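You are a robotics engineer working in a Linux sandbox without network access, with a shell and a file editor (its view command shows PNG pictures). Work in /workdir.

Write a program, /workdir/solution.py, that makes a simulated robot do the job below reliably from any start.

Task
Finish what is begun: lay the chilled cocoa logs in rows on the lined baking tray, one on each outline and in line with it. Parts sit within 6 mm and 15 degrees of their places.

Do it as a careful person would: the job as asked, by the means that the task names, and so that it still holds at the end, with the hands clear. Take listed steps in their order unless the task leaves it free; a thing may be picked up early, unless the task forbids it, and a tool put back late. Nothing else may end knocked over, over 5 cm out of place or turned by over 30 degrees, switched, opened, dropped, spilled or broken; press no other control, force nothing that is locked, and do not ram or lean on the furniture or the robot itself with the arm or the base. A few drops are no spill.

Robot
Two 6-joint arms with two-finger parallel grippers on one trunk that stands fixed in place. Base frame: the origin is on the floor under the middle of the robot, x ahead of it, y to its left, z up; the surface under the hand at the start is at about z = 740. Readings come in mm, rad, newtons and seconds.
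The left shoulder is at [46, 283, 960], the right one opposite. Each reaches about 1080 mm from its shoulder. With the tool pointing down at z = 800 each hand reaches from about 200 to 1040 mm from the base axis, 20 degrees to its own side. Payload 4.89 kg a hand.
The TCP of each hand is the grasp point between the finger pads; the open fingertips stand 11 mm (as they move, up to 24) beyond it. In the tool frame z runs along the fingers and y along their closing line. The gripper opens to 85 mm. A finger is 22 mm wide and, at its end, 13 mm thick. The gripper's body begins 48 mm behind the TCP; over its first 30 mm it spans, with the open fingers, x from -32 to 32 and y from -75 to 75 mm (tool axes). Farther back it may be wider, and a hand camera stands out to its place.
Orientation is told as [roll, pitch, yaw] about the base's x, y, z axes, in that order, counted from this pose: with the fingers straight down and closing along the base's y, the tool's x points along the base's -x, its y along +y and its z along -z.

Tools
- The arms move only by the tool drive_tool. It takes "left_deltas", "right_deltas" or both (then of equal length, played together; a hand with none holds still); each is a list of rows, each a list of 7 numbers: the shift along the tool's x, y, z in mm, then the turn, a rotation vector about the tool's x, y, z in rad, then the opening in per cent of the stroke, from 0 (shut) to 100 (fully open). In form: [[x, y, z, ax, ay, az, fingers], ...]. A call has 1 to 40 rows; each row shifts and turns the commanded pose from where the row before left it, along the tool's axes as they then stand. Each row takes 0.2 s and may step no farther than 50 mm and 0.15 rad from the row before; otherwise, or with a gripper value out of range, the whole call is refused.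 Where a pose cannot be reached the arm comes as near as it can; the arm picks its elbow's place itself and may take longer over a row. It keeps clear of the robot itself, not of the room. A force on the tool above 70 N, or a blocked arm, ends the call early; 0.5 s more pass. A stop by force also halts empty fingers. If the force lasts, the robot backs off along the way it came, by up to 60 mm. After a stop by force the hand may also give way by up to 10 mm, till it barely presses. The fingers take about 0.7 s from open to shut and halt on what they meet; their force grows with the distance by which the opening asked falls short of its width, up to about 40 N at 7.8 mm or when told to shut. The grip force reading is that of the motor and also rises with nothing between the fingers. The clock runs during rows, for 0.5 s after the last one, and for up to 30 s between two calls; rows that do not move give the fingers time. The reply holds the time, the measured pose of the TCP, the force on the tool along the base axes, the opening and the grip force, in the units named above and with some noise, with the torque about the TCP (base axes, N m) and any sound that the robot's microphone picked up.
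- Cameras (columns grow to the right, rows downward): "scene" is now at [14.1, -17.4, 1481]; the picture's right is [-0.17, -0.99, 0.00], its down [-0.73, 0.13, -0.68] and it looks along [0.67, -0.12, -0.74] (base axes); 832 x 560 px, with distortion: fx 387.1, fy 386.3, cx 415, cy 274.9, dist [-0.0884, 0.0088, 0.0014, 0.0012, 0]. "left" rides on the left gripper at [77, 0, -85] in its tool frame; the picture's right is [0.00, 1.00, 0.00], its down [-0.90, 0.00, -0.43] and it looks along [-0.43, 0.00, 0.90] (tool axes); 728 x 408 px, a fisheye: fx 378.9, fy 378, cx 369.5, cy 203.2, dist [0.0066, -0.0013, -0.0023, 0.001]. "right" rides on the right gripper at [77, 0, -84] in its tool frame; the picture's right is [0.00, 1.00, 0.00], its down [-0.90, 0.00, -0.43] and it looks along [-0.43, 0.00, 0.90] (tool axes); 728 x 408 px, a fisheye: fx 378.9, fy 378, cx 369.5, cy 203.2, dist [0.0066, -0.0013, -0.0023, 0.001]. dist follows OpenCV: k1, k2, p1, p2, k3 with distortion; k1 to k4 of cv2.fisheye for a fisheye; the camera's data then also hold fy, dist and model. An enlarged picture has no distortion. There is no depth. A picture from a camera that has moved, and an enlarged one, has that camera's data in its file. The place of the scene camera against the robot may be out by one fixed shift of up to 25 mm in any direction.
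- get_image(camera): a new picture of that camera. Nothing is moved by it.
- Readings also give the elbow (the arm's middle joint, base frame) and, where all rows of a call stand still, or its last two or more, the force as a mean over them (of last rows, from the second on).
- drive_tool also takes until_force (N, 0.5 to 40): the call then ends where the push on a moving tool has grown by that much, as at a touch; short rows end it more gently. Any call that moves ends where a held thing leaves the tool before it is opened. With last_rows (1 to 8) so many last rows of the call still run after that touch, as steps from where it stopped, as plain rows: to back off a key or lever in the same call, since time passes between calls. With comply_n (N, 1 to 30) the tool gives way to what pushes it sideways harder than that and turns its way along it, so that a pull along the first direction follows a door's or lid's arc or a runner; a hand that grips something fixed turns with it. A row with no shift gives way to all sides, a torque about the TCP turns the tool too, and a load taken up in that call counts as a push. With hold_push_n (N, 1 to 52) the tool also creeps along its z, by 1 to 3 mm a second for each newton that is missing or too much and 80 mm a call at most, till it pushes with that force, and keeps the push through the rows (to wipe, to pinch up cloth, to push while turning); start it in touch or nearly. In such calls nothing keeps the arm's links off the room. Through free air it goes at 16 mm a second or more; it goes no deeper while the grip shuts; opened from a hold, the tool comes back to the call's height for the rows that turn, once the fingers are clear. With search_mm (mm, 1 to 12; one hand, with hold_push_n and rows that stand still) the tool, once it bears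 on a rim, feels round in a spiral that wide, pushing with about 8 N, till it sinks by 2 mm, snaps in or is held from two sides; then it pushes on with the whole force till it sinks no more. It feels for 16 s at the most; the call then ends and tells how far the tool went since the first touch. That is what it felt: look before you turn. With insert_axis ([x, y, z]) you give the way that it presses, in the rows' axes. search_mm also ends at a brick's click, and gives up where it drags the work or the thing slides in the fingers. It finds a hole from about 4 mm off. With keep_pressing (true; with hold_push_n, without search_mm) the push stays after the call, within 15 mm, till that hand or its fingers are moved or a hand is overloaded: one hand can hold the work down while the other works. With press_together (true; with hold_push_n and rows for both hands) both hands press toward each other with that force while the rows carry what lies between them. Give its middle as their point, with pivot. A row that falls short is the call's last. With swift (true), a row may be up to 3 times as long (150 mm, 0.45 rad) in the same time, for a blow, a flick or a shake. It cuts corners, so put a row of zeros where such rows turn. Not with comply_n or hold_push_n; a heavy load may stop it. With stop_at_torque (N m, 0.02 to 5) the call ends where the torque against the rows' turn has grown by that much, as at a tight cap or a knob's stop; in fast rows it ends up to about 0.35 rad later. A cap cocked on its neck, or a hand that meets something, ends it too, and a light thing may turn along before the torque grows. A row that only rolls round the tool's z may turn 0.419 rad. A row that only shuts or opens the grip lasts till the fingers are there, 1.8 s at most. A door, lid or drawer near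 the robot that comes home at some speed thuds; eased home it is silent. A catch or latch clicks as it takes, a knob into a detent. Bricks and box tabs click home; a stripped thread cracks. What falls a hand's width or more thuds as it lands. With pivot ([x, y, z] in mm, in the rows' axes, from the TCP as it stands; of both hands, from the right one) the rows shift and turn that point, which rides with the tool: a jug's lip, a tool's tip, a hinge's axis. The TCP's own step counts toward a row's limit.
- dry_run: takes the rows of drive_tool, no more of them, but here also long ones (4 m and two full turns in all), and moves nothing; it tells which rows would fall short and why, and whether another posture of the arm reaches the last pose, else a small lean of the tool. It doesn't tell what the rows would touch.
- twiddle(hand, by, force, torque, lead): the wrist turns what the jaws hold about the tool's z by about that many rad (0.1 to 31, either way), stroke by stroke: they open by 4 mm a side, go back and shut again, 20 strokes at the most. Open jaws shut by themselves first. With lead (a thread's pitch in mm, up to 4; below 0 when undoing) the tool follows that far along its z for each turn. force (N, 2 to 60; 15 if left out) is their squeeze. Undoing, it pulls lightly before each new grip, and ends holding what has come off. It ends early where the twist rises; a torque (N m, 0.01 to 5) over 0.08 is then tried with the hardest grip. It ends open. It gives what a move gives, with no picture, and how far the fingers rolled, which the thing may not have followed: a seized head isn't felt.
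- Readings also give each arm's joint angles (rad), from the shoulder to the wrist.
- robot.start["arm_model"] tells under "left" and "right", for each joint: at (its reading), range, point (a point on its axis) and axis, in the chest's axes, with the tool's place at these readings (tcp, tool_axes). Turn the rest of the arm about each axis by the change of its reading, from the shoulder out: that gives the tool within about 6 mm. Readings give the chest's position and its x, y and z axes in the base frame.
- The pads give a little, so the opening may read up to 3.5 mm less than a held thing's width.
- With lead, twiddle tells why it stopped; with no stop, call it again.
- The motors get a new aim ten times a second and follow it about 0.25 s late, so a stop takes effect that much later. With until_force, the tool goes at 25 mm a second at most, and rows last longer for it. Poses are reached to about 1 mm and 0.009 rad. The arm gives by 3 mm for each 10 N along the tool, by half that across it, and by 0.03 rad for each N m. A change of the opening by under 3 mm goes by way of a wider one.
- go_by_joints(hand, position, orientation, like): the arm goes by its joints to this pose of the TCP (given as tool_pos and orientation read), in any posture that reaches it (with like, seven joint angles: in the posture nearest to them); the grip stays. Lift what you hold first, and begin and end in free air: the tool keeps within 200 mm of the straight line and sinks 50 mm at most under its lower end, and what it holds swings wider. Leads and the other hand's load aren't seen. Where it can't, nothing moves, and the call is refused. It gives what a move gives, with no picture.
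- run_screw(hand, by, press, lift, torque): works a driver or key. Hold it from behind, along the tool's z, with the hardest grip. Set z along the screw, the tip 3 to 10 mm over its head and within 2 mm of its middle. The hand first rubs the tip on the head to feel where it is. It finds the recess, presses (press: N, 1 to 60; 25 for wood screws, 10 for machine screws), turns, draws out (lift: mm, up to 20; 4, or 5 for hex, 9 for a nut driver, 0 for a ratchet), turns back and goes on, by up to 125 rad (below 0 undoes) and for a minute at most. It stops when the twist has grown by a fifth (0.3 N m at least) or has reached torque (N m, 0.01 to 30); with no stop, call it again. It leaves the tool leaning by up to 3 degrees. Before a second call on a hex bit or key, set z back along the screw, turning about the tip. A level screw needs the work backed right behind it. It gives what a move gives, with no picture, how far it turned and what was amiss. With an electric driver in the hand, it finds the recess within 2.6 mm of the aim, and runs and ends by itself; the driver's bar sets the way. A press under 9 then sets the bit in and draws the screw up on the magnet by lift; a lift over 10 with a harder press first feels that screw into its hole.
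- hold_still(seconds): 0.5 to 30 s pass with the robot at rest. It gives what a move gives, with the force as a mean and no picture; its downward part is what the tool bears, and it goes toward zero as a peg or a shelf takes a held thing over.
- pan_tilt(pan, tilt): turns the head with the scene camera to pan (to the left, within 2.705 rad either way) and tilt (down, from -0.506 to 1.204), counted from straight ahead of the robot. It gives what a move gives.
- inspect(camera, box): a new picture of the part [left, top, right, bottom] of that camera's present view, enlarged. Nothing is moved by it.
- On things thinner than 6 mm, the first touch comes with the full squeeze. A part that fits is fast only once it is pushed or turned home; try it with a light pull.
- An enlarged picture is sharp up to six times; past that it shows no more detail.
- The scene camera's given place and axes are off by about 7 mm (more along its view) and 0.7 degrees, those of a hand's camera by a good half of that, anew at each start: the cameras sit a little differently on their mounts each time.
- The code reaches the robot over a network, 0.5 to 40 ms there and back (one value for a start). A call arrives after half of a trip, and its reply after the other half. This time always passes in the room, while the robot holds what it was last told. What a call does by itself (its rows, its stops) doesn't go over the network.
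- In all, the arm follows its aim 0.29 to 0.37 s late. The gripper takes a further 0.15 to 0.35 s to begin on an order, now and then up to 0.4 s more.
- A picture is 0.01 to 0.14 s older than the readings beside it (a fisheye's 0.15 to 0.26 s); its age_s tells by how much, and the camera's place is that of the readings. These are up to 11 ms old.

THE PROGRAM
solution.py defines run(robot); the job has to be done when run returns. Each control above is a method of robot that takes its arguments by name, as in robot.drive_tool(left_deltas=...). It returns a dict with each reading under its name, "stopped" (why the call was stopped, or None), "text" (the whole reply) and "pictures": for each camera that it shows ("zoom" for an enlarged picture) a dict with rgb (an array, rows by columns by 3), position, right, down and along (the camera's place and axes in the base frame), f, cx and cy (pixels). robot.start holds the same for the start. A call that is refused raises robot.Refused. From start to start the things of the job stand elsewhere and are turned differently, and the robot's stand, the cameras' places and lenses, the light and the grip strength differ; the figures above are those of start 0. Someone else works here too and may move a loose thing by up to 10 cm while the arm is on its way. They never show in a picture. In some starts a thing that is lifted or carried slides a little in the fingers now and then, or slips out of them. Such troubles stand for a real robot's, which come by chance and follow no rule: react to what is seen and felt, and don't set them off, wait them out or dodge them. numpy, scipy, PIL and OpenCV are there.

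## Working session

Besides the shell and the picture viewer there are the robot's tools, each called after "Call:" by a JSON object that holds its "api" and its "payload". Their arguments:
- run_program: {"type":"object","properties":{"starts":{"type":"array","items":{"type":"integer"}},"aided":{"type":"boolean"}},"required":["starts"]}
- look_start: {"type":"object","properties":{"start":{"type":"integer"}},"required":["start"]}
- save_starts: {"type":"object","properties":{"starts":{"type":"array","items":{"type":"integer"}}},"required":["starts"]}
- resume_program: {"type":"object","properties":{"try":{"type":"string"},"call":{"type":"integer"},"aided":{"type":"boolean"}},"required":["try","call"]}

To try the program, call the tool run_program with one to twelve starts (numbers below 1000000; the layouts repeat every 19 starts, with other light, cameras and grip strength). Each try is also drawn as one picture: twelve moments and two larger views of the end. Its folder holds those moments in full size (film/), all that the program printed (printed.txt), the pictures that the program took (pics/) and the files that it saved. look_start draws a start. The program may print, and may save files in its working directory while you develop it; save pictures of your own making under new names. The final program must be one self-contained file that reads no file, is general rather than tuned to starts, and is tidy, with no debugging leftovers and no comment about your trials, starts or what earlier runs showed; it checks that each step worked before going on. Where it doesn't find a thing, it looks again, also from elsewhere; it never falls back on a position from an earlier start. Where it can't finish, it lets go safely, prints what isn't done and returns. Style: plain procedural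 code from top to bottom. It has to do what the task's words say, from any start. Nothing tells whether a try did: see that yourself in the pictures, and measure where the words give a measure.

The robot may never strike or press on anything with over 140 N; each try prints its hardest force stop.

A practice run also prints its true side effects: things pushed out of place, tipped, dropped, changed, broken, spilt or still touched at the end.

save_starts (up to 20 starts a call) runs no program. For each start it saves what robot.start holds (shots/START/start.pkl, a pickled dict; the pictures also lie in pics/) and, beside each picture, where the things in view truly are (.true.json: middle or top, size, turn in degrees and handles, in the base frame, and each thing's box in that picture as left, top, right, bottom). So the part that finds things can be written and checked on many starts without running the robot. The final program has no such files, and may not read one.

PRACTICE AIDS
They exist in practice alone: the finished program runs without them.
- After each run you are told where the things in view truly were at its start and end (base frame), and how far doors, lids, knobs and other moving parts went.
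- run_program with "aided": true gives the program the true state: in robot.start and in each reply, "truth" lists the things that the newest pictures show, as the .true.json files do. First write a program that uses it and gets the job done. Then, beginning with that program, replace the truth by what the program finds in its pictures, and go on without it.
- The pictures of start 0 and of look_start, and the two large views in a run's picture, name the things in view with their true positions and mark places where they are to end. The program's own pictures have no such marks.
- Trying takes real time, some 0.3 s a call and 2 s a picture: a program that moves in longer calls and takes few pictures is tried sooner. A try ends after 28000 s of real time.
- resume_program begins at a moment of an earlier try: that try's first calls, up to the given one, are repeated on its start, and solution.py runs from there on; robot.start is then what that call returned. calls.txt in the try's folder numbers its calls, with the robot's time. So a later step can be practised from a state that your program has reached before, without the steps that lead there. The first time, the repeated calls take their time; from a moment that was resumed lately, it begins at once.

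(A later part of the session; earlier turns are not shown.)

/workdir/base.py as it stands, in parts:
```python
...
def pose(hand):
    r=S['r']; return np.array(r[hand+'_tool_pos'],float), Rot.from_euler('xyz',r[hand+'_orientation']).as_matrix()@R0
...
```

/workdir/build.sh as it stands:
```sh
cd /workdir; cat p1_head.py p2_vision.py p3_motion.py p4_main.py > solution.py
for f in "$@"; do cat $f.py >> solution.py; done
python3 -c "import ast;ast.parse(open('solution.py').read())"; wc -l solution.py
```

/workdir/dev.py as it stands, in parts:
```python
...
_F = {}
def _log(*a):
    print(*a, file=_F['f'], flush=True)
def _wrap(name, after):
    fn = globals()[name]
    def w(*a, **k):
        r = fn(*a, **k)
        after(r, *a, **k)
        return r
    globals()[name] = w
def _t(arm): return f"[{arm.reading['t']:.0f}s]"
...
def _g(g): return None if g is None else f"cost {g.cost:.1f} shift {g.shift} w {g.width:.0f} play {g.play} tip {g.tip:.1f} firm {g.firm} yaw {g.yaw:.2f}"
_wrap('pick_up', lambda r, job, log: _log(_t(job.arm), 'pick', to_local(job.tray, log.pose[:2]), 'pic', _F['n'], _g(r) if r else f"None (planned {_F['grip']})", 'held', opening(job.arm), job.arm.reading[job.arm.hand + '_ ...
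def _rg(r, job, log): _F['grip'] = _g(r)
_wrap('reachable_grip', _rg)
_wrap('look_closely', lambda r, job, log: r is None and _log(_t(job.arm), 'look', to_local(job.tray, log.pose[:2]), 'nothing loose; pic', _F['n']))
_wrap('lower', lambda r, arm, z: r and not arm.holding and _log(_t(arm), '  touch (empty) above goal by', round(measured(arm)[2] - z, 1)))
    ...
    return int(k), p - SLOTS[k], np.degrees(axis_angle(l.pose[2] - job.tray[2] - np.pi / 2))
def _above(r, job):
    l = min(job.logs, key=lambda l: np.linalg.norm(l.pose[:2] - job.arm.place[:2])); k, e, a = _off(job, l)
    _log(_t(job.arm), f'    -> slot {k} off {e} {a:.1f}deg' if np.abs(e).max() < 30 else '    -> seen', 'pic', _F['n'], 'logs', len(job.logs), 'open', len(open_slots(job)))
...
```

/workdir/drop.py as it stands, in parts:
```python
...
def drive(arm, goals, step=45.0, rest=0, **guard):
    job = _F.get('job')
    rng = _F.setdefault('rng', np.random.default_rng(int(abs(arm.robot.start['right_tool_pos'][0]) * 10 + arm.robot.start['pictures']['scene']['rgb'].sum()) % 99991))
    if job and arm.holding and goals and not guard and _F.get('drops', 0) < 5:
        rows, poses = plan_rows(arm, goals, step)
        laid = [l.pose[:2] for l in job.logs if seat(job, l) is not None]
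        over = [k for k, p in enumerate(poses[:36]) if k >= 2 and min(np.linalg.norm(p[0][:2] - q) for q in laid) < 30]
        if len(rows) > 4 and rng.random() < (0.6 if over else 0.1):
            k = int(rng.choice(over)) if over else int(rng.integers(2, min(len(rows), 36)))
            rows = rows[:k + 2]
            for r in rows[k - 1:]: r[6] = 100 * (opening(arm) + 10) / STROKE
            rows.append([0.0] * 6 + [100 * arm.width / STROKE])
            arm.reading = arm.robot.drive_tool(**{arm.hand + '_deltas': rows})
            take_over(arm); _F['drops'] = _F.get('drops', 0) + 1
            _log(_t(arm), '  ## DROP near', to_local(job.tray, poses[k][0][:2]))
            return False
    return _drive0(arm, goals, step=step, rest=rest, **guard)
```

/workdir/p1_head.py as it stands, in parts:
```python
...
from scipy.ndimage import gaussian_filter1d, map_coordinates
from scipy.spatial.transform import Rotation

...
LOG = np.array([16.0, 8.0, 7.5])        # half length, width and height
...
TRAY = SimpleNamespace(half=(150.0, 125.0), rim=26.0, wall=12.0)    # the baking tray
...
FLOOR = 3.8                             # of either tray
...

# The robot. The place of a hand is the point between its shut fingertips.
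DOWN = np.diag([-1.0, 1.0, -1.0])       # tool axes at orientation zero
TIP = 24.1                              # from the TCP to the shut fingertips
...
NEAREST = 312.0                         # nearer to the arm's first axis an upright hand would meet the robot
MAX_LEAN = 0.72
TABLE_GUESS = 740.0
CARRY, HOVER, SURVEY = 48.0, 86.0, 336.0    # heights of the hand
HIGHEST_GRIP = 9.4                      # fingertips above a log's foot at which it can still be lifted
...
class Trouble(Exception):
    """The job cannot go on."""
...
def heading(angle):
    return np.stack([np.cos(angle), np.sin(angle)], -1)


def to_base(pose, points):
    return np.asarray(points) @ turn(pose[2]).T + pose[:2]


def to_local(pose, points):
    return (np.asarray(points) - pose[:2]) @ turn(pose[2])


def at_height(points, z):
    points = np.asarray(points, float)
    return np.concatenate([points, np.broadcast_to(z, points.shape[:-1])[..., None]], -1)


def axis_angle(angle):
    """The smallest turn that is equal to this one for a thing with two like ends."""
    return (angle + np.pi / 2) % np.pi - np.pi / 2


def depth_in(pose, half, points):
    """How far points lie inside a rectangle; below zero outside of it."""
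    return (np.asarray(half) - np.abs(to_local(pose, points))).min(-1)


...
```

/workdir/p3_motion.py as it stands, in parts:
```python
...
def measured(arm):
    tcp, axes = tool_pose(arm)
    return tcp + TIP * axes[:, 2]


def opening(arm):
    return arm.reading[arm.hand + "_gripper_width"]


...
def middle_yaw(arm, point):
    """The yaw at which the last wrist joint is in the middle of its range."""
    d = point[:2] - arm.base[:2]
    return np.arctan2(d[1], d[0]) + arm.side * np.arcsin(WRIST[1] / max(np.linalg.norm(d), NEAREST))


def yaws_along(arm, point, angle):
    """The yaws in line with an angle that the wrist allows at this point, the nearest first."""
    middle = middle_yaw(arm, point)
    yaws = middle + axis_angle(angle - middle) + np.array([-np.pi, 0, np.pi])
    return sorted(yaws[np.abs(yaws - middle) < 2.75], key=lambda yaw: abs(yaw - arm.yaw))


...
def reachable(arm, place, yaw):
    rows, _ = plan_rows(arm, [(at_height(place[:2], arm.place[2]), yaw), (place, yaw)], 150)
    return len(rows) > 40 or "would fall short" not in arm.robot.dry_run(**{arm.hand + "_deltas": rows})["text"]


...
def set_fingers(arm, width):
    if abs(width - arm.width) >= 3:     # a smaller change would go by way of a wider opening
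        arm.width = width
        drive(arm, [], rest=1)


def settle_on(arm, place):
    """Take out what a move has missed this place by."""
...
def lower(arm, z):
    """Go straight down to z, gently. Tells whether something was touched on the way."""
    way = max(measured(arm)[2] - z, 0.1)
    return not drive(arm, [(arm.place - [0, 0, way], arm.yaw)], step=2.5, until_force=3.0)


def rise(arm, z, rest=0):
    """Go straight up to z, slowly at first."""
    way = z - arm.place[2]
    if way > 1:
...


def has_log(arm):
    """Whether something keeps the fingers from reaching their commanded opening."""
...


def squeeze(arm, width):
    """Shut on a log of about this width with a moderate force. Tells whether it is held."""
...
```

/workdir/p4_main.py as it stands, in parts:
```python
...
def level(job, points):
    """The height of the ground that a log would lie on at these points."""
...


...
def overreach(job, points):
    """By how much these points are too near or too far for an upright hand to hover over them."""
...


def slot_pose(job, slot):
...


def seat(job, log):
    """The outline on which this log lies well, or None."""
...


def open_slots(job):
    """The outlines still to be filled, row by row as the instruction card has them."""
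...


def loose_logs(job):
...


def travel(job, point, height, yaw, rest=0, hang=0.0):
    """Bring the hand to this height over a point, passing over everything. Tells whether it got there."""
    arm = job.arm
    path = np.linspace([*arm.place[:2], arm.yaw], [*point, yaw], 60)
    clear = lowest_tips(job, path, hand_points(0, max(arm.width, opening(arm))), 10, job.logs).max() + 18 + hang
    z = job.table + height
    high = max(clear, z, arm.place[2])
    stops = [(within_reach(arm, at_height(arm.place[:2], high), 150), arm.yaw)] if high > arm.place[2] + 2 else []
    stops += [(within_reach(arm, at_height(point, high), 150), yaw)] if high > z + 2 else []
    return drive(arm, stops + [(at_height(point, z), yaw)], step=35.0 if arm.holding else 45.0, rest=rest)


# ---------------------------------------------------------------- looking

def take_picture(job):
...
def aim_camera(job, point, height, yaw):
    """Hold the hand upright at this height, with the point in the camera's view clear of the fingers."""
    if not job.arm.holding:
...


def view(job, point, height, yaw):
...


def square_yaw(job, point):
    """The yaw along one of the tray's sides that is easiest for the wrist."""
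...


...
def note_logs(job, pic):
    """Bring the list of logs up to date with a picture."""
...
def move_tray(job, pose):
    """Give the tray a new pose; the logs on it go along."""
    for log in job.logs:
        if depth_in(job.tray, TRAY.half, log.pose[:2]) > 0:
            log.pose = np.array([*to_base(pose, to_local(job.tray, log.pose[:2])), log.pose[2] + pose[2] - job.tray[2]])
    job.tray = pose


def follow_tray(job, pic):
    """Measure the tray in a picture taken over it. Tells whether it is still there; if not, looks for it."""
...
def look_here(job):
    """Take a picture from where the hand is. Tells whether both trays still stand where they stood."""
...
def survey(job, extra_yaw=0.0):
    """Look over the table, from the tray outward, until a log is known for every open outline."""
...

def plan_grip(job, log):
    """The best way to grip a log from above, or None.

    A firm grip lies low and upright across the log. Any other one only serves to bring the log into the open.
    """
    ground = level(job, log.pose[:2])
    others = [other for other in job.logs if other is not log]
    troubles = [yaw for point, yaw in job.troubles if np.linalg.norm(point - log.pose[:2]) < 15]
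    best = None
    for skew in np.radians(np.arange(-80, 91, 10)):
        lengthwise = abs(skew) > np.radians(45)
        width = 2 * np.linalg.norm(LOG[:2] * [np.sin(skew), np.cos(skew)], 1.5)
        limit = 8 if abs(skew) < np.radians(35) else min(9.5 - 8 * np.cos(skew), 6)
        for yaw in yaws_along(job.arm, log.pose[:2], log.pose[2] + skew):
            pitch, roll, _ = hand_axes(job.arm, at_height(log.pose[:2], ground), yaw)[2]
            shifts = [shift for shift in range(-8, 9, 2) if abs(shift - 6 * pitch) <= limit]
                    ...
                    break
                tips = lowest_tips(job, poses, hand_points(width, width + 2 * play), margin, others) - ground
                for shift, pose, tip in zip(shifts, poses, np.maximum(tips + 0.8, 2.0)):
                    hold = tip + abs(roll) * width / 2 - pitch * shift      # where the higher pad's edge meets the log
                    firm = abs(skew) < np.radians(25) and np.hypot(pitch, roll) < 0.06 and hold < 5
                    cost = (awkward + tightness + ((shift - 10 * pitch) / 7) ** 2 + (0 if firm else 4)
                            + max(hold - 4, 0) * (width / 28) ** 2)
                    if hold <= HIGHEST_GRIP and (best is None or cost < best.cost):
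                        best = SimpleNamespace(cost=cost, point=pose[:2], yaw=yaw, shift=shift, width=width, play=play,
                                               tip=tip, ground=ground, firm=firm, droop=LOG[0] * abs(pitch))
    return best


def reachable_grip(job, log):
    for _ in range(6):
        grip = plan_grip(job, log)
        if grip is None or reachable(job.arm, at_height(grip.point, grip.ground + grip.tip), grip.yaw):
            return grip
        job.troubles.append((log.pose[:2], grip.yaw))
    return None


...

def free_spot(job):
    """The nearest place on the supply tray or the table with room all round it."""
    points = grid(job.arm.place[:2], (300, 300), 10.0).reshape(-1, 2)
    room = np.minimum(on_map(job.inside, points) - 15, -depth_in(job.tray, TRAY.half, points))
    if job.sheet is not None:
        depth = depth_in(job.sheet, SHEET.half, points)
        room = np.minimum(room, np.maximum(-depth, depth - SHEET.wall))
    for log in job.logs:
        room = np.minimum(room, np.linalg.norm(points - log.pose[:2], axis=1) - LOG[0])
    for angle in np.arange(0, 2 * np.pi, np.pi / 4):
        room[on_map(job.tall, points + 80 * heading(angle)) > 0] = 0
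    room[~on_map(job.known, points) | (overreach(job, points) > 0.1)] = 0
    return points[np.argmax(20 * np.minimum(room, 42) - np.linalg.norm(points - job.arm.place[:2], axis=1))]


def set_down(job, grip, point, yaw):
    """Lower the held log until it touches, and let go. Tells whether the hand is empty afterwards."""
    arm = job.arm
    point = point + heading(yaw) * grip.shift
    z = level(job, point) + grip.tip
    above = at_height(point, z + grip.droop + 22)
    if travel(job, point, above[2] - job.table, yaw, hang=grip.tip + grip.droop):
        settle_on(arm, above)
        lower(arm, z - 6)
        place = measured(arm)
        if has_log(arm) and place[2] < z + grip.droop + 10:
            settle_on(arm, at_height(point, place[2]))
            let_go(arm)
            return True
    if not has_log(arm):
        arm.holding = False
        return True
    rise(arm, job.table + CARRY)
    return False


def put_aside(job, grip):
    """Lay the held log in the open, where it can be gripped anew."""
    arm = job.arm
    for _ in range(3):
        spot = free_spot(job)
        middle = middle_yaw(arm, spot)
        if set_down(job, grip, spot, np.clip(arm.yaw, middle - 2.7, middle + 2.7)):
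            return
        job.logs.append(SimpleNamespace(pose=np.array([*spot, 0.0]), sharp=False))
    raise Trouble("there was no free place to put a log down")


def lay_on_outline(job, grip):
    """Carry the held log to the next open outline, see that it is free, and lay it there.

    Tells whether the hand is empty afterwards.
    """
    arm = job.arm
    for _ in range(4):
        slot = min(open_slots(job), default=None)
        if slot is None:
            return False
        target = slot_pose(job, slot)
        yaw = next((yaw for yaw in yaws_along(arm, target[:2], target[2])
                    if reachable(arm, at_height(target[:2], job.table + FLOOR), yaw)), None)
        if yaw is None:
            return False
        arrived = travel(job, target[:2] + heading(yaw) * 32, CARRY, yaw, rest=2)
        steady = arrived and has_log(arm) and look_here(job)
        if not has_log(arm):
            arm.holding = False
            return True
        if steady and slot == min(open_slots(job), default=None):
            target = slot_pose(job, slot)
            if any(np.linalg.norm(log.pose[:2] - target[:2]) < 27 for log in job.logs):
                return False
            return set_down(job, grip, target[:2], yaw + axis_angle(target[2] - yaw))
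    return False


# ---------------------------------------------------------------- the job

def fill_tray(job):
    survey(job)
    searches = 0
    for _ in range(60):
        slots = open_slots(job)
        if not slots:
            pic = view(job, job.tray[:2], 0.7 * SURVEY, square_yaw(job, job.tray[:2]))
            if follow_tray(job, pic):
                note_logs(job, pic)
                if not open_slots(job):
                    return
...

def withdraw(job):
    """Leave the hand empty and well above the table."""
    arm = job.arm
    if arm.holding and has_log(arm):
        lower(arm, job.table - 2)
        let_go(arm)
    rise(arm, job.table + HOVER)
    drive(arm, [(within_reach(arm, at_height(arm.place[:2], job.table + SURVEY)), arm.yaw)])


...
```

View /tmp/a.png

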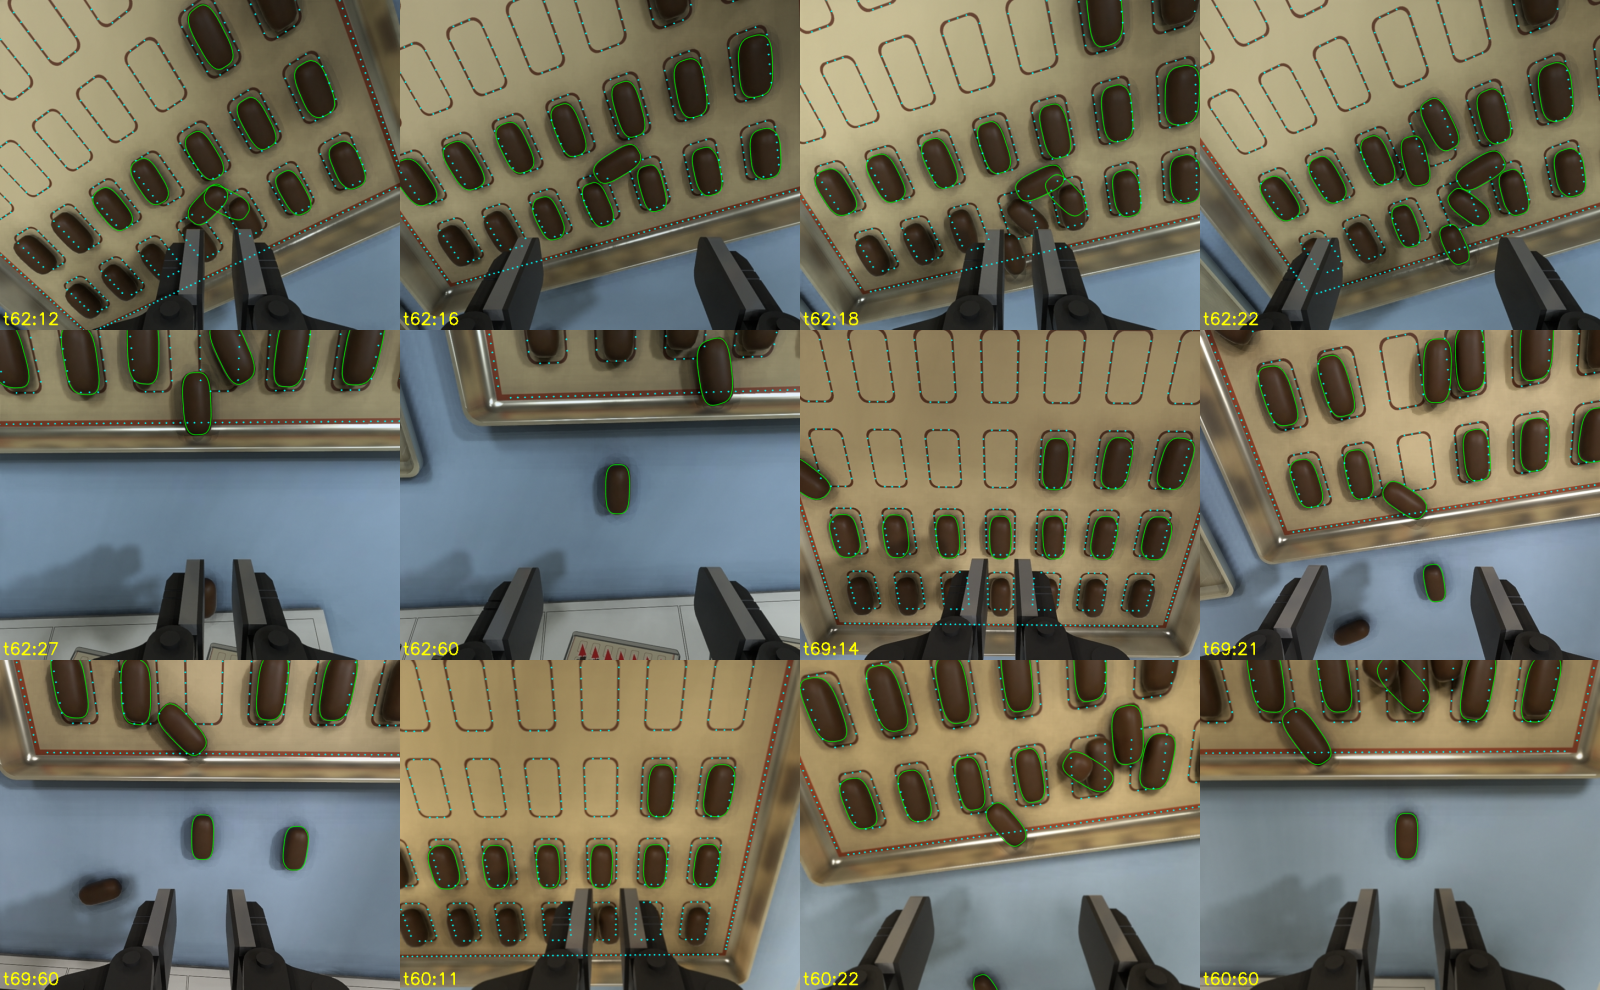

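```bash
cd /workdir; python3 - <<'E'
s=open('p1_head.py').read()
s=s.replace("from scipy.spatial.transform","from scipy.sparse.csgraph import dijkstra\nfrom scipy.spatial.transform")
s=s.replace("\n# The robot. The place","NEIGHBOURHOOD = 50.0                    # nearer than this, one log may be in the way of the fingers at another\n\n# The robot. The place")
open('p1_head.py','w').write(s)

s=open('p4_main.py').read()
s=s.replace('''def travel(job, point, height''','''def on_tray(job, log):
    return depth_in(job.tray, TRAY.half, log.pose[:2]) > 0


def next_slot(job):
    """The first open outline that has no stray log near it, or None."""
    strays = [log.pose[:2] for log in loose_logs(job) if on_tray(job, log)]
    return next((slot for slot in open_slots(job)
                 if all(np.linalg.norm(stray - slot_pose(job, slot)[:2]) > NEIGHBOURHOOD for stray in strays)), None)


def failures_at(job, log):
    return sum(np.linalg.norm(point - log.pose[:2]) < 15 for point in job.failures)


def travel(job, point, height''')
s=s.replace('''# ---------------------------------------------------------------- looking
''','''def carry(job, grip, point, height, yaw, rest=0):
    """Carry a log to a point by a way that leads round the laid logs. Tells whether it got there."""
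    arm = job.arm
    ring = to_base(job.tray, [[u, v] for u in np.linspace(-185, 185, 5) for v in (-160, -78, 160)])
    nodes = np.vstack([arm.place[:2], point, ring[overreach(job, ring) < 1]])
    lines = np.linspace(nodes[:, None], nodes, 30)
    over = np.zeros(lines.shape[:-1], bool)
    for log in job.logs:
        over |= on_tray(job, log) & (np.linalg.norm(lines - log.pose[:2], axis=-1) < 45)
    costs = np.linalg.norm(nodes[:, None] - nodes, axis=-1) * (1 + 10 * over.mean(0)) + 80
    following = dijkstra(costs, indices=1, return_predecessors=True)[1]
    node, hang = following[0], grip.tip + grip.droop
    while node != 1:
        if not travel(job, nodes[node], height, allowed_yaw(arm, nodes[node], yaw), hang=hang):
            return False
        node = following[node]
    return travel(job, point, height, yaw, rest, hang)


# ---------------------------------------------------------------- looking
''')
s=s.replace('''        if depth_in(job.tray, TRAY.half, log.pose[:2]) > 0:
            log.pose = np.array''','''        if on_tray(job, log):
            log.pose = np.array''')

# planning takes the logs to be avoided as an argument
s=s.replace('''def plan_grip(job, log):
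    """The best way to grip a log from above, or None.
''','''def plan_grip(job, log, obstacles):
    """The best way to grip a log from above, clear of these other logs, or None.
''')
s=s.replace("others = [other for other in job.logs if other is not log]\n    troubles","others = [other for other in obstacles if other is not log]\n    troubles")
old=s[s.index("def reachable_grip("):s.index("def free_spot(")]
new='''def reachable_grip(job, log, obstacles):
    for _ in range(6):
        grip = plan_grip(job, log, obstacles)
        if grip is None or reachable(job.arm, at_height(grip.point, grip.ground + grip.tip), grip.yaw):
            return grip
        job.troubles.append((log.pose[:2], grip.yaw))
    return None


def choose_log(job):
    """Strays on the baking tray go first, then the logs nearest to the next outline; those that failed go last."""
    slot = next_slot(job)
    goal = job.tray[:2] if slot is None else slot_pose(job, slot)[:2]

    def rank(log):
        return 1000 * failures_at(job, log) + np.linalg.norm(log.pose[:2] - goal) - 1500 * on_tray(job, log)
    logs = [log for log in loose_logs(job) if failures_at(job, log) < 6 and (slot is not None or on_tray(job, log))]
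    return min(logs, key=rank, default=None)


def look_closely(job, log):
    """Look at a loose log from close by. Gives it as it is seen now, or None."""
    arm, point = job.arm, log.pose[:2]
    if overreach(job, point) > 25:
        aim_camera(job, point, 0.6 * SURVEY, yaws_along(arm, point, middle_yaw(arm, point) + np.pi / 2)[0])
    else:
        grip = reachable_grip(job, log, job.logs)
        yaw = grip.yaw if grip else yaws_along(arm, point, log.pose[2])[0]
        arm.width = 60.0
        travel(job, point + heading(yaw) * 10, HOVER, yaw, rest=2)
    if not look_here(job):
        return None
    near = [new for new in loose_logs(job) if new is not log and np.linalg.norm(new.pose[:2] - point) < 20]
    return min(near, key=lambda new: np.linalg.norm(new.pose[:2] - point), default=None)


def choose_grip(job, log):
    """The grip for a log. If it is hemmed in, the grip for a neighbour that is in the way, or None."""
    grip = reachable_grip(job, log, job.logs)
    if grip is None and failures_at(job, log) > 0:
        others = [(np.linalg.norm(other.pose[:2] - log.pose[:2]), other) for other in job.logs if other is not log]
        for distance, other in sorted(others, key=lambda pair: pair[0]):
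            if grip is None and distance < NEIGHBOURHOOD and failures_at(job, other) < 2:
                grip = reachable_grip(job, other, job.logs)
    return grip or reachable_grip(job, log, [])     # it may lie on top of the others


def pick_up(job, grip):
    """Grip a log and lift it. Tells whether it is held."""
    arm, log = job.arm, grip.log
    above = at_height(grip.point, grip.ground + 29)
    arm.width = grip.width + 2 * grip.play
    if travel(job, grip.point, CARRY, grip.yaw) and drive(arm, [(above, grip.yaw)], step=15):
        settle_on(arm, above)
        touched = lower(arm, grip.ground + grip.tip)
        tip = measured(arm)[2] - grip.ground
        if tip < 2 * LOG[2] + 3:
            grip.tip = max(grip.tip, tip + 0.7) if touched else grip.tip
            settle_on(arm, at_height(grip.point, grip.ground + grip.tip))
            grip.tip = measured(arm)[2] - grip.ground
            if squeeze(arm, grip.width):
                grip.firm &= grip.tip < 6 and abs(opening(arm) - 2 * LOG[1]) < 1.8
                rise(arm, job.table + CARRY if grip.firm else arm.place[2] + 20)
                arm.holding = has_log(arm)
            else:
                set_fingers(arm, grip.width + 2 * grip.play)
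    if arm.holding:
        job.logs = [other for other in job.logs if other is not log]
    else:
        log.sharp = False
        job.troubles += [(log.pose[:2], grip.yaw + extra) for extra in (-np.pi, 0, np.pi)]
    return arm.holding


def look_from_above(job, expected):
    """Lift the empty hand and see what lies under it; from higher up too, if fewer logs are known than expected."""
    arm = job.arm
    rise(arm, job.table + HOVER, rest=2)
    if look_here(job) and len(job.logs) < expected:
        aim_camera(job, arm.place[:2], 0.7 * SURVEY, square_yaw(job, arm.place[:2]))
        look_here(job)


'''
s=s.replace(old,new)
s=s.replace("best = SimpleNamespace(cost=cost, point=pose[:2], yaw=yaw, shift=shift, width=width, play=play,\n                                               tip=tip,","best = SimpleNamespace(log=log, cost=cost, point=pose[:2], yaw=yaw, shift=shift, width=width,\n                                               play=play, tip=tip,")
s=s.replace("""    z = level(job, point) + grip.tip
    above = at_height(point, z + grip.droop + 22)
    if travel(job, point, above[2] - job.table, yaw, hang=grip.tip + grip.droop):
        settle_on(arm, above)
        lower(arm, z - 6)
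""","""    z = level(job, point) + grip.tip
    above = at_height(point, z + grip.droop + 22)
    if carry(job, grip, point, above[2] - job.table, yaw):
        settle_on(arm, above)
        lower(arm, level(job, point) + min(grip.tip, HIGHEST_GRIP) - 6)
""")
s=s.replace("""        middle = middle_yaw(arm, spot)
        if set_down(job, grip, spot, np.clip(arm.yaw, middle - 2.7, middle + 2.7)):""","""        if set_down(job, grip, spot, allowed_yaw(arm, spot, arm.yaw)):""")
old=s[s.index("def lay_on_outline("):s.index("def withdraw(")]
new='''def lay_on_outline(job, grip):
    """Carry the held log to the next outline, see that the tray is still there, and lay it down.

    Tells whether the hand is empty afterwards.
    """
    arm = job.arm
    for _ in range(4):
        slot = next_slot(job)
        if slot is None:
            return False
        target = slot_pose(job, slot)
        yaw = next((yaw for yaw in yaws_along(arm, target[:2], target[2])
                    if reachable(arm, at_height(target[:2], job.table + FLOOR), yaw)), None)
        if yaw is None:
            return False
        steady = carry(job, grip, target[:2], CARRY, yaw, rest=2) and has_log(arm) and look_here(job)
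        if not has_log(arm):
            arm.holding = False
            return True
        if steady and slot == next_slot(job):
            target = slot_pose(job, slot)
            return set_down(job, grip, target[:2], yaw + axis_angle(target[2] - yaw))
    return False


# ---------------------------------------------------------------- the job

def move_log(job, log):
    """Bring a loose log one step on: onto an outline, into the open, or rid of a neighbour in the way."""
    seen = look_closely(job, log)
    grip = seen and choose_grip(job, seen)
    if grip is None:
        job.failures.append(log.pose[:2])
        return
    expected = len(job.logs)
    if not pick_up(job, grip):
        job.failures.append(grip.log.pose[:2])
    elif not (grip.log is seen and grip.firm and lay_on_outline(job, grip)):
        put_aside(job, grip)
    look_from_above(job, expected)


def tray_is_full(job):
    """Look at the whole tray and tell whether every outline has its log."""
    pic = view(job, job.tray[:2], 0.7 * SURVEY, square_yaw(job, job.tray[:2]))
    if not follow_tray(job, pic):
        return False
    note_logs(job, pic)
    return not open_slots(job)


def fill_tray(job):
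    survey(job)
    searches = 0
    for _ in range(80):
        if not open_slots(job) and tray_is_full(job):
            return
        still_open, log = len(open_slots(job)), choose_log(job)
        if log is not None:
            move_log(job, log)
        elif still_open and searches == 3:
            raise Trouble("no more logs were found that could be picked up")
        elif still_open:
            survey(job, (0.0, np.pi / 2, -np.pi / 2)[searches])
            searches += 1
        if len(open_slots(job)) < still_open:
            searches = 0
    raise Trouble("too many attempts went wrong")


'''
s=s.replace(old,new)
open('p4_main.py','w').write(s)

s=open('p3_motion.py').read()
s=s.replace('''def yaws_along(''','''def allowed_yaw(arm, point, yaw):
    middle = middle_yaw(arm, point)
    return np.clip(yaw, middle - YAW_RANGE, middle + YAW_RANGE)


def yaws_along(''')
s=s.replace("yaws - middle) < 2.75]","yaws - middle) < YAW_RANGE]")
open('p3_motion.py','w').write(s)
s=open('p1_head.py').read()
s=s.replace("MAX_LEAN = 0.72\n","MAX_LEAN, YAW_RANGE = 0.72, 2.75\n")
open('p1_head.py','w').write(s)

s=open('dev.py').read()
old=s[s.index("_wrap('pick_up'"):s.index("_wrap('look_closely'")]
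new='''_wrap('pick_up', lambda r, job, g: _log(_t(job.arm), 'pick', to_local(job.tray, g.log.pose[:2]), 'pic', _F['n'], _g(g), '' if r else 'FAILED None', 'held', opening(job.arm), job.arm.reading[job.arm.hand + '_finger_force']))
_wrap('choose_grip', lambda r, job, log: (r is None or r.log is not log) and _log(_t(job.arm), '  hemmed in', to_local(job.tray, log.pose[:2]), 'neighbour' if r else 'no grip'))
'''
s=s.replace(old,new).replace("def _above(r, job):","def _above(r, job, n):")
open('dev.py','w').write(s)
s=open('drop.py').read()
s=s.replace("_F.get('drops', 0) < 5","_F.get('drops', 0) < 4").replace("(0.6 if over else 0.1)","(0.5 if over else 0.12)").replace("for q in laid) < 30]","for q in laid) < 45]")
open('drop.py','w').write(s)
E
sh build.sh dev drop; python3 -m pyflakes solution.py 2>&1 | head
```

```text
1306 solution.py
python3.13: No module named pyflakes
```

```bash
cd /workdir; python3 - <<'E'
s=open('p4_main.py').read()
s=s.replace("if grip is None and failures_at(job, log) > 0:","if grip is None and (failures_at(job, log) > 0 or not on_tray(job, log)):")
s=s.replace("elif not (grip.log is seen and grip.firm and lay_on_outline(job, grip)):","elif not (grip.firm and seat(job, grip.log) is None and lay_on_outline(job, grip)):")
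open('p4_main.py','w').write(s)
E
cat >> drop.py <<'E'
_choose0 = choose_log
def choose_log(job):
    if job.arm.reading['t'] > 1150: raise Trouble('dev time cap')
    return _choose0(job)
E
sh build.sh dev drop
```

```text
1310 solution.py
```

Call:
{"api": "run_program", "payload": {"starts": [62,69,72,61,60]}}

```text
start 62: the program ran to its end; ended at 548 s after 423 calls; force stops 0; side effects: none; picture: runs/016_start62/film.png
truly, at the start (base frame, mm): chilled cocoa log middle [564.0, 88.0, 751.0], turned -45.0 degrees; chilled cocoa log middle [590.0, 62.0, 751.0], turned -45.0 degrees; chilled cocoa log middle [615.0, 37.0, 751.0], turned -45.0 degrees; chilled cocoa log middle [641.0, 11.0, 751.0], turned -45.0 degrees; chilled cocoa log middle [666.0, -14.0, 751.0], turned -45.0 degrees; chilled cocoa log middle [692.0, -40.0, 751.0], turned -45.0 degrees; chilled cocoa log middle [717.0, -65.0, 751.0], turned -45.0 degrees; chilled cocoa log middle [528.0, 51.0, 751.0], turned -45.0 degrees; chilled cocoa log middle [553.0, 25.0, 751.0], turned -45.0 degrees; chilled cocoa log middle [578.0, 0.0, 751.0], turned -45.0 degrees; chilled cocoa log middle [604.0, -25.0, 751.0], turned -45.0 degrees; chilled cocoa log middle [629.0, -51.0, 751.0], turned -45.0 degrees; chilled cocoa log middle [655.0, -76.0, 751.0], turned -45.0 degrees; chilled cocoa log middle [680.0, -102.0, 751.0], turned -45.0 degrees; chilled cocoa log middle [491.0, 14.0, 751.0], turned -45.0 degrees; chilled cocoa log middle [516.0, -11.0, 751.0], turned -45.0 degrees
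truly, at the end (base frame, mm): chilled cocoa log middle [564.0, 88.0, 751.0], turned -45.0 degrees; chilled cocoa log middle [590.0, 62.0, 751.0], turned -45.0 degrees; chilled cocoa log middle [615.0, 37.0, 751.0], turned -45.0 degrees; chilled cocoa log middle [641.0, 11.0, 751.0], turned -45.0 degrees; chilled cocoa log middle [666.0, -14.0, 751.0], turned -45.0 degrees; chilled cocoa log middle [692.0, -40.0, 751.0], turned -45.0 degrees; chilled cocoa log middle [717.0, -65.0, 751.0], turned -45.0 degrees; chilled cocoa log middle [528.0, 51.0, 751.0], turned -45.0 degrees; chilled cocoa log middle [553.0, 25.0, 751.0], turned -45.0 degrees; chilled cocoa log middle [578.0, 0.0, 751.0], turned -45.0 degrees; chilled cocoa log middle [604.0, -25.0, 751.0], turned -45.0 degrees; chilled cocoa log middle [629.0, -51.0, 751.0], turned -45.0 degrees; chilled cocoa log middle [655.0, -76.0, 751.0], turned -45.0 degrees; chilled cocoa log middle [680.0, -102.0, 751.0], turned -45.0 degrees; chilled cocoa log middle [491.0, 14.0, 751.0], turned -45.0 degrees; chilled cocoa log middle [516.0, -11.0, 751.0], turned -45.0 degrees
Done: every outline has its log.

start 69: the program ran to its end; ended at 502 s after 385 calls; force stops 0; side effects: none; picture: runs/016_start69/film.png
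truly, at the start (base frame, mm): chilled cocoa log middle [494.0, 229.0, 751.0], turned -45.0 degrees; chilled cocoa log middle [519.0, 204.0, 751.0], turned -45.0 degrees; chilled cocoa log middle [544.0, 178.0, 751.0], turned -45.0 degrees; chilled cocoa log middle [570.0, 153.0, 751.0], turned -45.0 degrees; chilled cocoa log middle [595.0, 127.0, 751.0], turned -45.0 degrees; chilled cocoa log middle [621.0, 102.0, 751.0], turned -45.0 degrees; chilled cocoa log middle [646.0, 76.0, 751.0], turned -45.0 degrees; chilled cocoa log middle [457.0, 192.0, 751.0], turned -45.0 degrees; chilled cocoa log middle [482.0, 167.0, 751.0], turned -45.0 degrees; chilled cocoa log middle [508.0, 141.0, 751.0], turned -45.0 degrees; chilled cocoa log middle [533.0, 116.0, 751.0], turned -45.0 degrees; chilled cocoa log middle [559.0, 91.0, 751.0], turned -45.0 degrees; chilled cocoa log middle [584.0, 65.0, 751.0], turned -45.0 degrees; chilled cocoa log middle [610.0, 40.0, 751.0], turned -45.0 degrees; chilled cocoa log middle [420.0, 156.0, 751.0], turned -45.0 degrees; chilled cocoa log middle [445.0, 130.0, 751.0], turned -45.0 degrees
truly, at the end (base frame, mm): chilled cocoa log middle [494.0, 229.0, 751.0], turned -45.0 degrees; chilled cocoa log middle [519.0, 204.0, 751.0], turned -45.0 degrees; chilled cocoa log middle [544.0, 178.0, 751.0], turned -45.0 degrees; chilled cocoa log middle [570.0, 153.0, 751.0], turned -45.0 degrees; chilled cocoa log middle [595.0, 127.0, 751.0], turned -45.0 degrees; chilled cocoa log middle [621.0, 102.0, 751.0], turned -45.0 degrees; chilled cocoa log middle [646.0, 76.0, 751.0], turned -45.0 degrees; chilled cocoa log middle [457.0, 192.0, 751.0], turned -45.0 degrees; chilled cocoa log middle [482.0, 167.0, 751.0], turned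 -45.0 degrees; chilled cocoa log middle [508.0, 141.0, 751.0], turned -45.0 degrees; chilled cocoa log middle [533.0, 116.0, 751.0], turned -45.0 degrees; chilled cocoa log middle [559.0, 91.0, 751.0], turned -45.0 degrees; chilled cocoa log middle [584.0, 65.0, 751.0], turned -45.0 degrees; chilled cocoa log middle [610.0, 40.0, 751.0], turned -45.0 degrees; chilled cocoa log middle [420.0, 156.0, 751.0], turned -45.0 degrees; chilled cocoa log middle [445.0, 130.0, 751.0], turned -45.0 degrees
Done: every outline has its log.

start 72: the program ran to its end; ended at 510 s after 365 calls; force stops 0; side effects: none; picture: runs/016_start72/film.png
truly, at the start (base frame, mm): chilled cocoa log middle [494.0, 229.0, 751.0], turned -45.0 degrees; chilled cocoa log middle [519.0, 204.0, 751.0], turned -45.0 degrees; chilled cocoa log middle [544.0, 178.0, 751.0], turned -45.0 degrees; chilled cocoa log middle [570.0, 153.0, 751.0], turned -45.0 degrees; chilled cocoa log middle [595.0, 127.0, 751.0], turned -45.0 degrees; chilled cocoa log middle [621.0, 102.0, 751.0], turned -45.0 degrees; chilled cocoa log middle [646.0, 76.0, 751.0], turned -45.0 degrees; chilled cocoa log middle [457.0, 192.0, 751.0], turned -45.0 degrees; chilled cocoa log middle [482.0, 167.0, 751.0], turned -45.0 degrees; chilled cocoa log middle [508.0, 141.0, 751.0], turned -45.0 degrees; chilled cocoa log middle [533.0, 116.0, 751.0], turned -45.0 degrees; chilled cocoa log middle [559.0, 91.0, 751.0], turned -45.0 degrees; chilled cocoa log middle [584.0, 65.0, 751.0], turned -45.0 degrees; chilled cocoa log middle [610.0, 40.0, 751.0], turned -45.0 degrees; chilled cocoa log middle [420.0, 156.0, 751.0], turned -45.0 degrees; chilled cocoa log middle [445.0, 130.0, 751.0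], turned -45.0 degrees
truly, at the end (base frame, mm): chilled cocoa log middle [494.0, 229.0, 751.0], turned -45.0 degrees; chilled cocoa log middle [519.0, 204.0, 751.0], turned -45.0 degrees; chilled cocoa log middle [544.0, 178.0, 751.0], turned -45.0 degrees; chilled cocoa log middle [570.0, 153.0, 751.0], turned -45.0 degrees; chilled cocoa log middle [595.0, 127.0, 751.0], turned -45.0 degrees; chilled cocoa log middle [621.0, 102.0, 751.0], turned -45.0 degrees; chilled cocoa log middle [646.0, 76.0, 751.0], turned -45.0 degrees; chilled cocoa log middle [457.0, 192.0, 751.0], turned -45.0 degrees; chilled cocoa log middle [482.0, 167.0, 751.0], turned -45.0 degrees; chilled cocoa log middle [508.0, 141.0, 751.0], turned -45.0 degrees; chilled cocoa log middle [533.0, 116.0, 751.0], turned -45.0 degrees; chilled cocoa log middle [559.0, 91.0, 751.0], turned -45.0 degrees; chilled cocoa log middle [584.0, 65.0, 751.0], turned -45.0 degrees; chilled cocoa log middle [610.0, 40.0, 751.0], turned -45.0 degrees; chilled cocoa log middle [420.0, 156.0, 751.0], turned -45.0 degrees; chilled cocoa log middle [445.0, 130.0, 751.0], turned -45.0 degrees
Done: every outline has its log.

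start 61: the program ran to its end; ended at 551 s after 401 calls; force stops 0; side effects: none; picture: runs/016_start61/film.png
truly, at the start (base frame, mm): chilled cocoa log middle [564.0, 158.0, 751.0], turned -45.0 degrees; chilled cocoa log middle [590.0, 133.0, 751.0], turned -45.0 degrees; chilled cocoa log middle [615.0, 107.0, 751.0], turned -45.0 degrees; chilled cocoa log middle [641.0, 82.0, 751.0], turned -45.0 degrees; chilled cocoa log middle [666.0, 57.0, 751.0], turned -45.0 degrees; chilled cocoa log middle [692.0, 31.0, 751.0], turned -45.0 degrees; chilled cocoa log middle [717.0, 6.0, 751.0], turned -45.0 degrees; chilled cocoa log middle [528.0, 122.0, 751.0], turned -45.0 degrees; chilled cocoa log middle [553.0, 96.0, 751.0], turned -45.0 degrees; chilled cocoa log middle [578.0, 71.0, 751.0], turned -45.0 degrees; chilled cocoa log middle [604.0, 45.0, 751.0], turned -45.0 degrees; chilled cocoa log middle [629.0, 20.0, 751.0], turned -45.0 degrees; chilled cocoa log middle [655.0, -6.0, 751.0], turned -45.0 degrees; chilled cocoa log middle [680.0, -31.0, 751.0], turned -45.0 degrees; chilled cocoa log middle [491.0, 85.0, 751.0], turned -45.0 degrees; chilled cocoa log middle [516.0, 59.0, 751.0], turned -45.0 degrees
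truly, at the end (base frame, mm): chilled cocoa log middle [564.0, 158.0, 751.0], turned -45.0 degrees; chilled cocoa log middle [590.0, 133.0, 751.0], turned -45.0 degrees; chilled cocoa log middle [615.0, 107.0, 751.0], turned -45.0 degrees; chilled cocoa log middle [641.0, 82.0, 751.0], turned -45.0 degrees; chilled cocoa log middle [666.0, 57.0, 751.0], turned -45.0 degrees; chilled cocoa log middle [692.0, 31.0, 751.0], turned -45.0 degrees; chilled cocoa log middle [717.0, 6.0, 751.0], turned -45.0 degrees; chilled cocoa log middle [528.0, 122.0, 751.0], turned -45.0 degrees; chilled cocoa log middle [553.0, 96.0, 751.0], turned -45.0 degrees; chilled cocoa log middle [578.0, 71.0, 751.0], turned -45.0 degrees; chilled cocoa log middle [604.0, 45.0, 751.0], turned -45.0 degrees; chilled cocoa log middle [629.0, 20.0, 751.0], turned -45.0 degrees; chilled cocoa log middle [655.0, -6.0, 751.0], turned -45.0 degrees; chilled cocoa log middle [680.0, -31.0, 751.0], turned -45.0 degrees; chilled cocoa log middle [491.0, 85.0, 751.0], turned -45.0 degrees; chilled cocoa log middle [516.0, 59.0, 751.0], turned -45.0 degrees
Not done: no more logs were found that could be picked up.
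Outlines without a log (row, place): [(4, 7)]

start 60: the program ran to its end; ended at 587 s after 430 calls; force stops 0; side effects: none; picture: runs/016_start60/film.png
truly, at the start (base frame, mm): chilled cocoa log middle [494.0, 229.0, 751.0], turned -45.0 degrees; chilled cocoa log middle [519.0, 204.0, 751.0], turned -45.0 degrees; chilled cocoa log middle [544.0, 178.0, 751.0], turned -45.0 degrees; chilled cocoa log middle [570.0, 153.0, 751.0], turned -45.0 degrees; chilled cocoa log middle [595.0, 127.0, 751.0], turned -45.0 degrees; chilled cocoa log middle [621.0, 102.0, 751.0], turned -45.0 degrees; chilled cocoa log middle [646.0, 76.0, 751.0], turned -45.0 degrees; chilled cocoa log middle [457.0, 192.0, 751.0], turned -45.0 degrees; chilled cocoa log middle [482.0, 167.0, 751.0], turned -45.0 degrees; chilled cocoa log middle [508.0, 141.0, 751.0], turned -45.0 degrees; chilled cocoa log middle [533.0, 116.0, 751.0], turned -45.0 degrees; chilled cocoa log middle [559.0, 91.0, 751.0], turned -45.0 degrees; chilled cocoa log middle [584.0, 65.0, 751.0], turned -45.0 degrees; chilled cocoa log middle [610.0, 40.0, 751.0], turned -45.0 degrees; chilled cocoa log middle [420.0, 156.0, 751.0], turned -45.0 degrees; chilled cocoa log middle [445.0, 130.0, 751.0], turned -45.0 degrees
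truly, at the end (base frame, mm): chilled cocoa log middle [494.0, 229.0, 751.0], turned -45.0 degrees; chilled cocoa log middle [519.0, 204.0, 751.0], turned -45.0 degrees; chilled cocoa log middle [544.0, 178.0, 751.0], turned -45.0 degrees; chilled cocoa log middle [570.0, 153.0, 751.0], turned -45.0 degrees; chilled cocoa log middle [595.0, 127.0, 751.0], turned -45.0 degrees; chilled cocoa log middle [621.0, 102.0, 751.0], turned -45.0 degrees; chilled cocoa log middle [646.0, 76.0, 751.0], turned -45.0 degrees; chilled cocoa log middle [457.0, 192.0, 751.0], turned -45.0 degrees; chilled cocoa log middle [482.0, 167.0, 751.0], turned -45.0 degrees; chilled cocoa log middle [508.0, 141.0, 751.0], turned -45.0 degrees; chilled cocoa log middle [533.0, 116.0, 751.0], turned -45.0 degrees; chilled cocoa log middle [559.0, 91.0, 751.0], turned -45.0 degrees; chilled cocoa log middle [584.0, 65.0, 751.0], turned -45.0 degrees; chilled cocoa log middle [610.0, 40.0, 751.0], turned -45.0 degrees; chilled cocoa log middle [420.0, 156.0, 751.0], turned -45.0 degrees; chilled cocoa log middle [445.0, 130.0, 751.0], turned -45.0 degrees
Done: every outline has its log.
```

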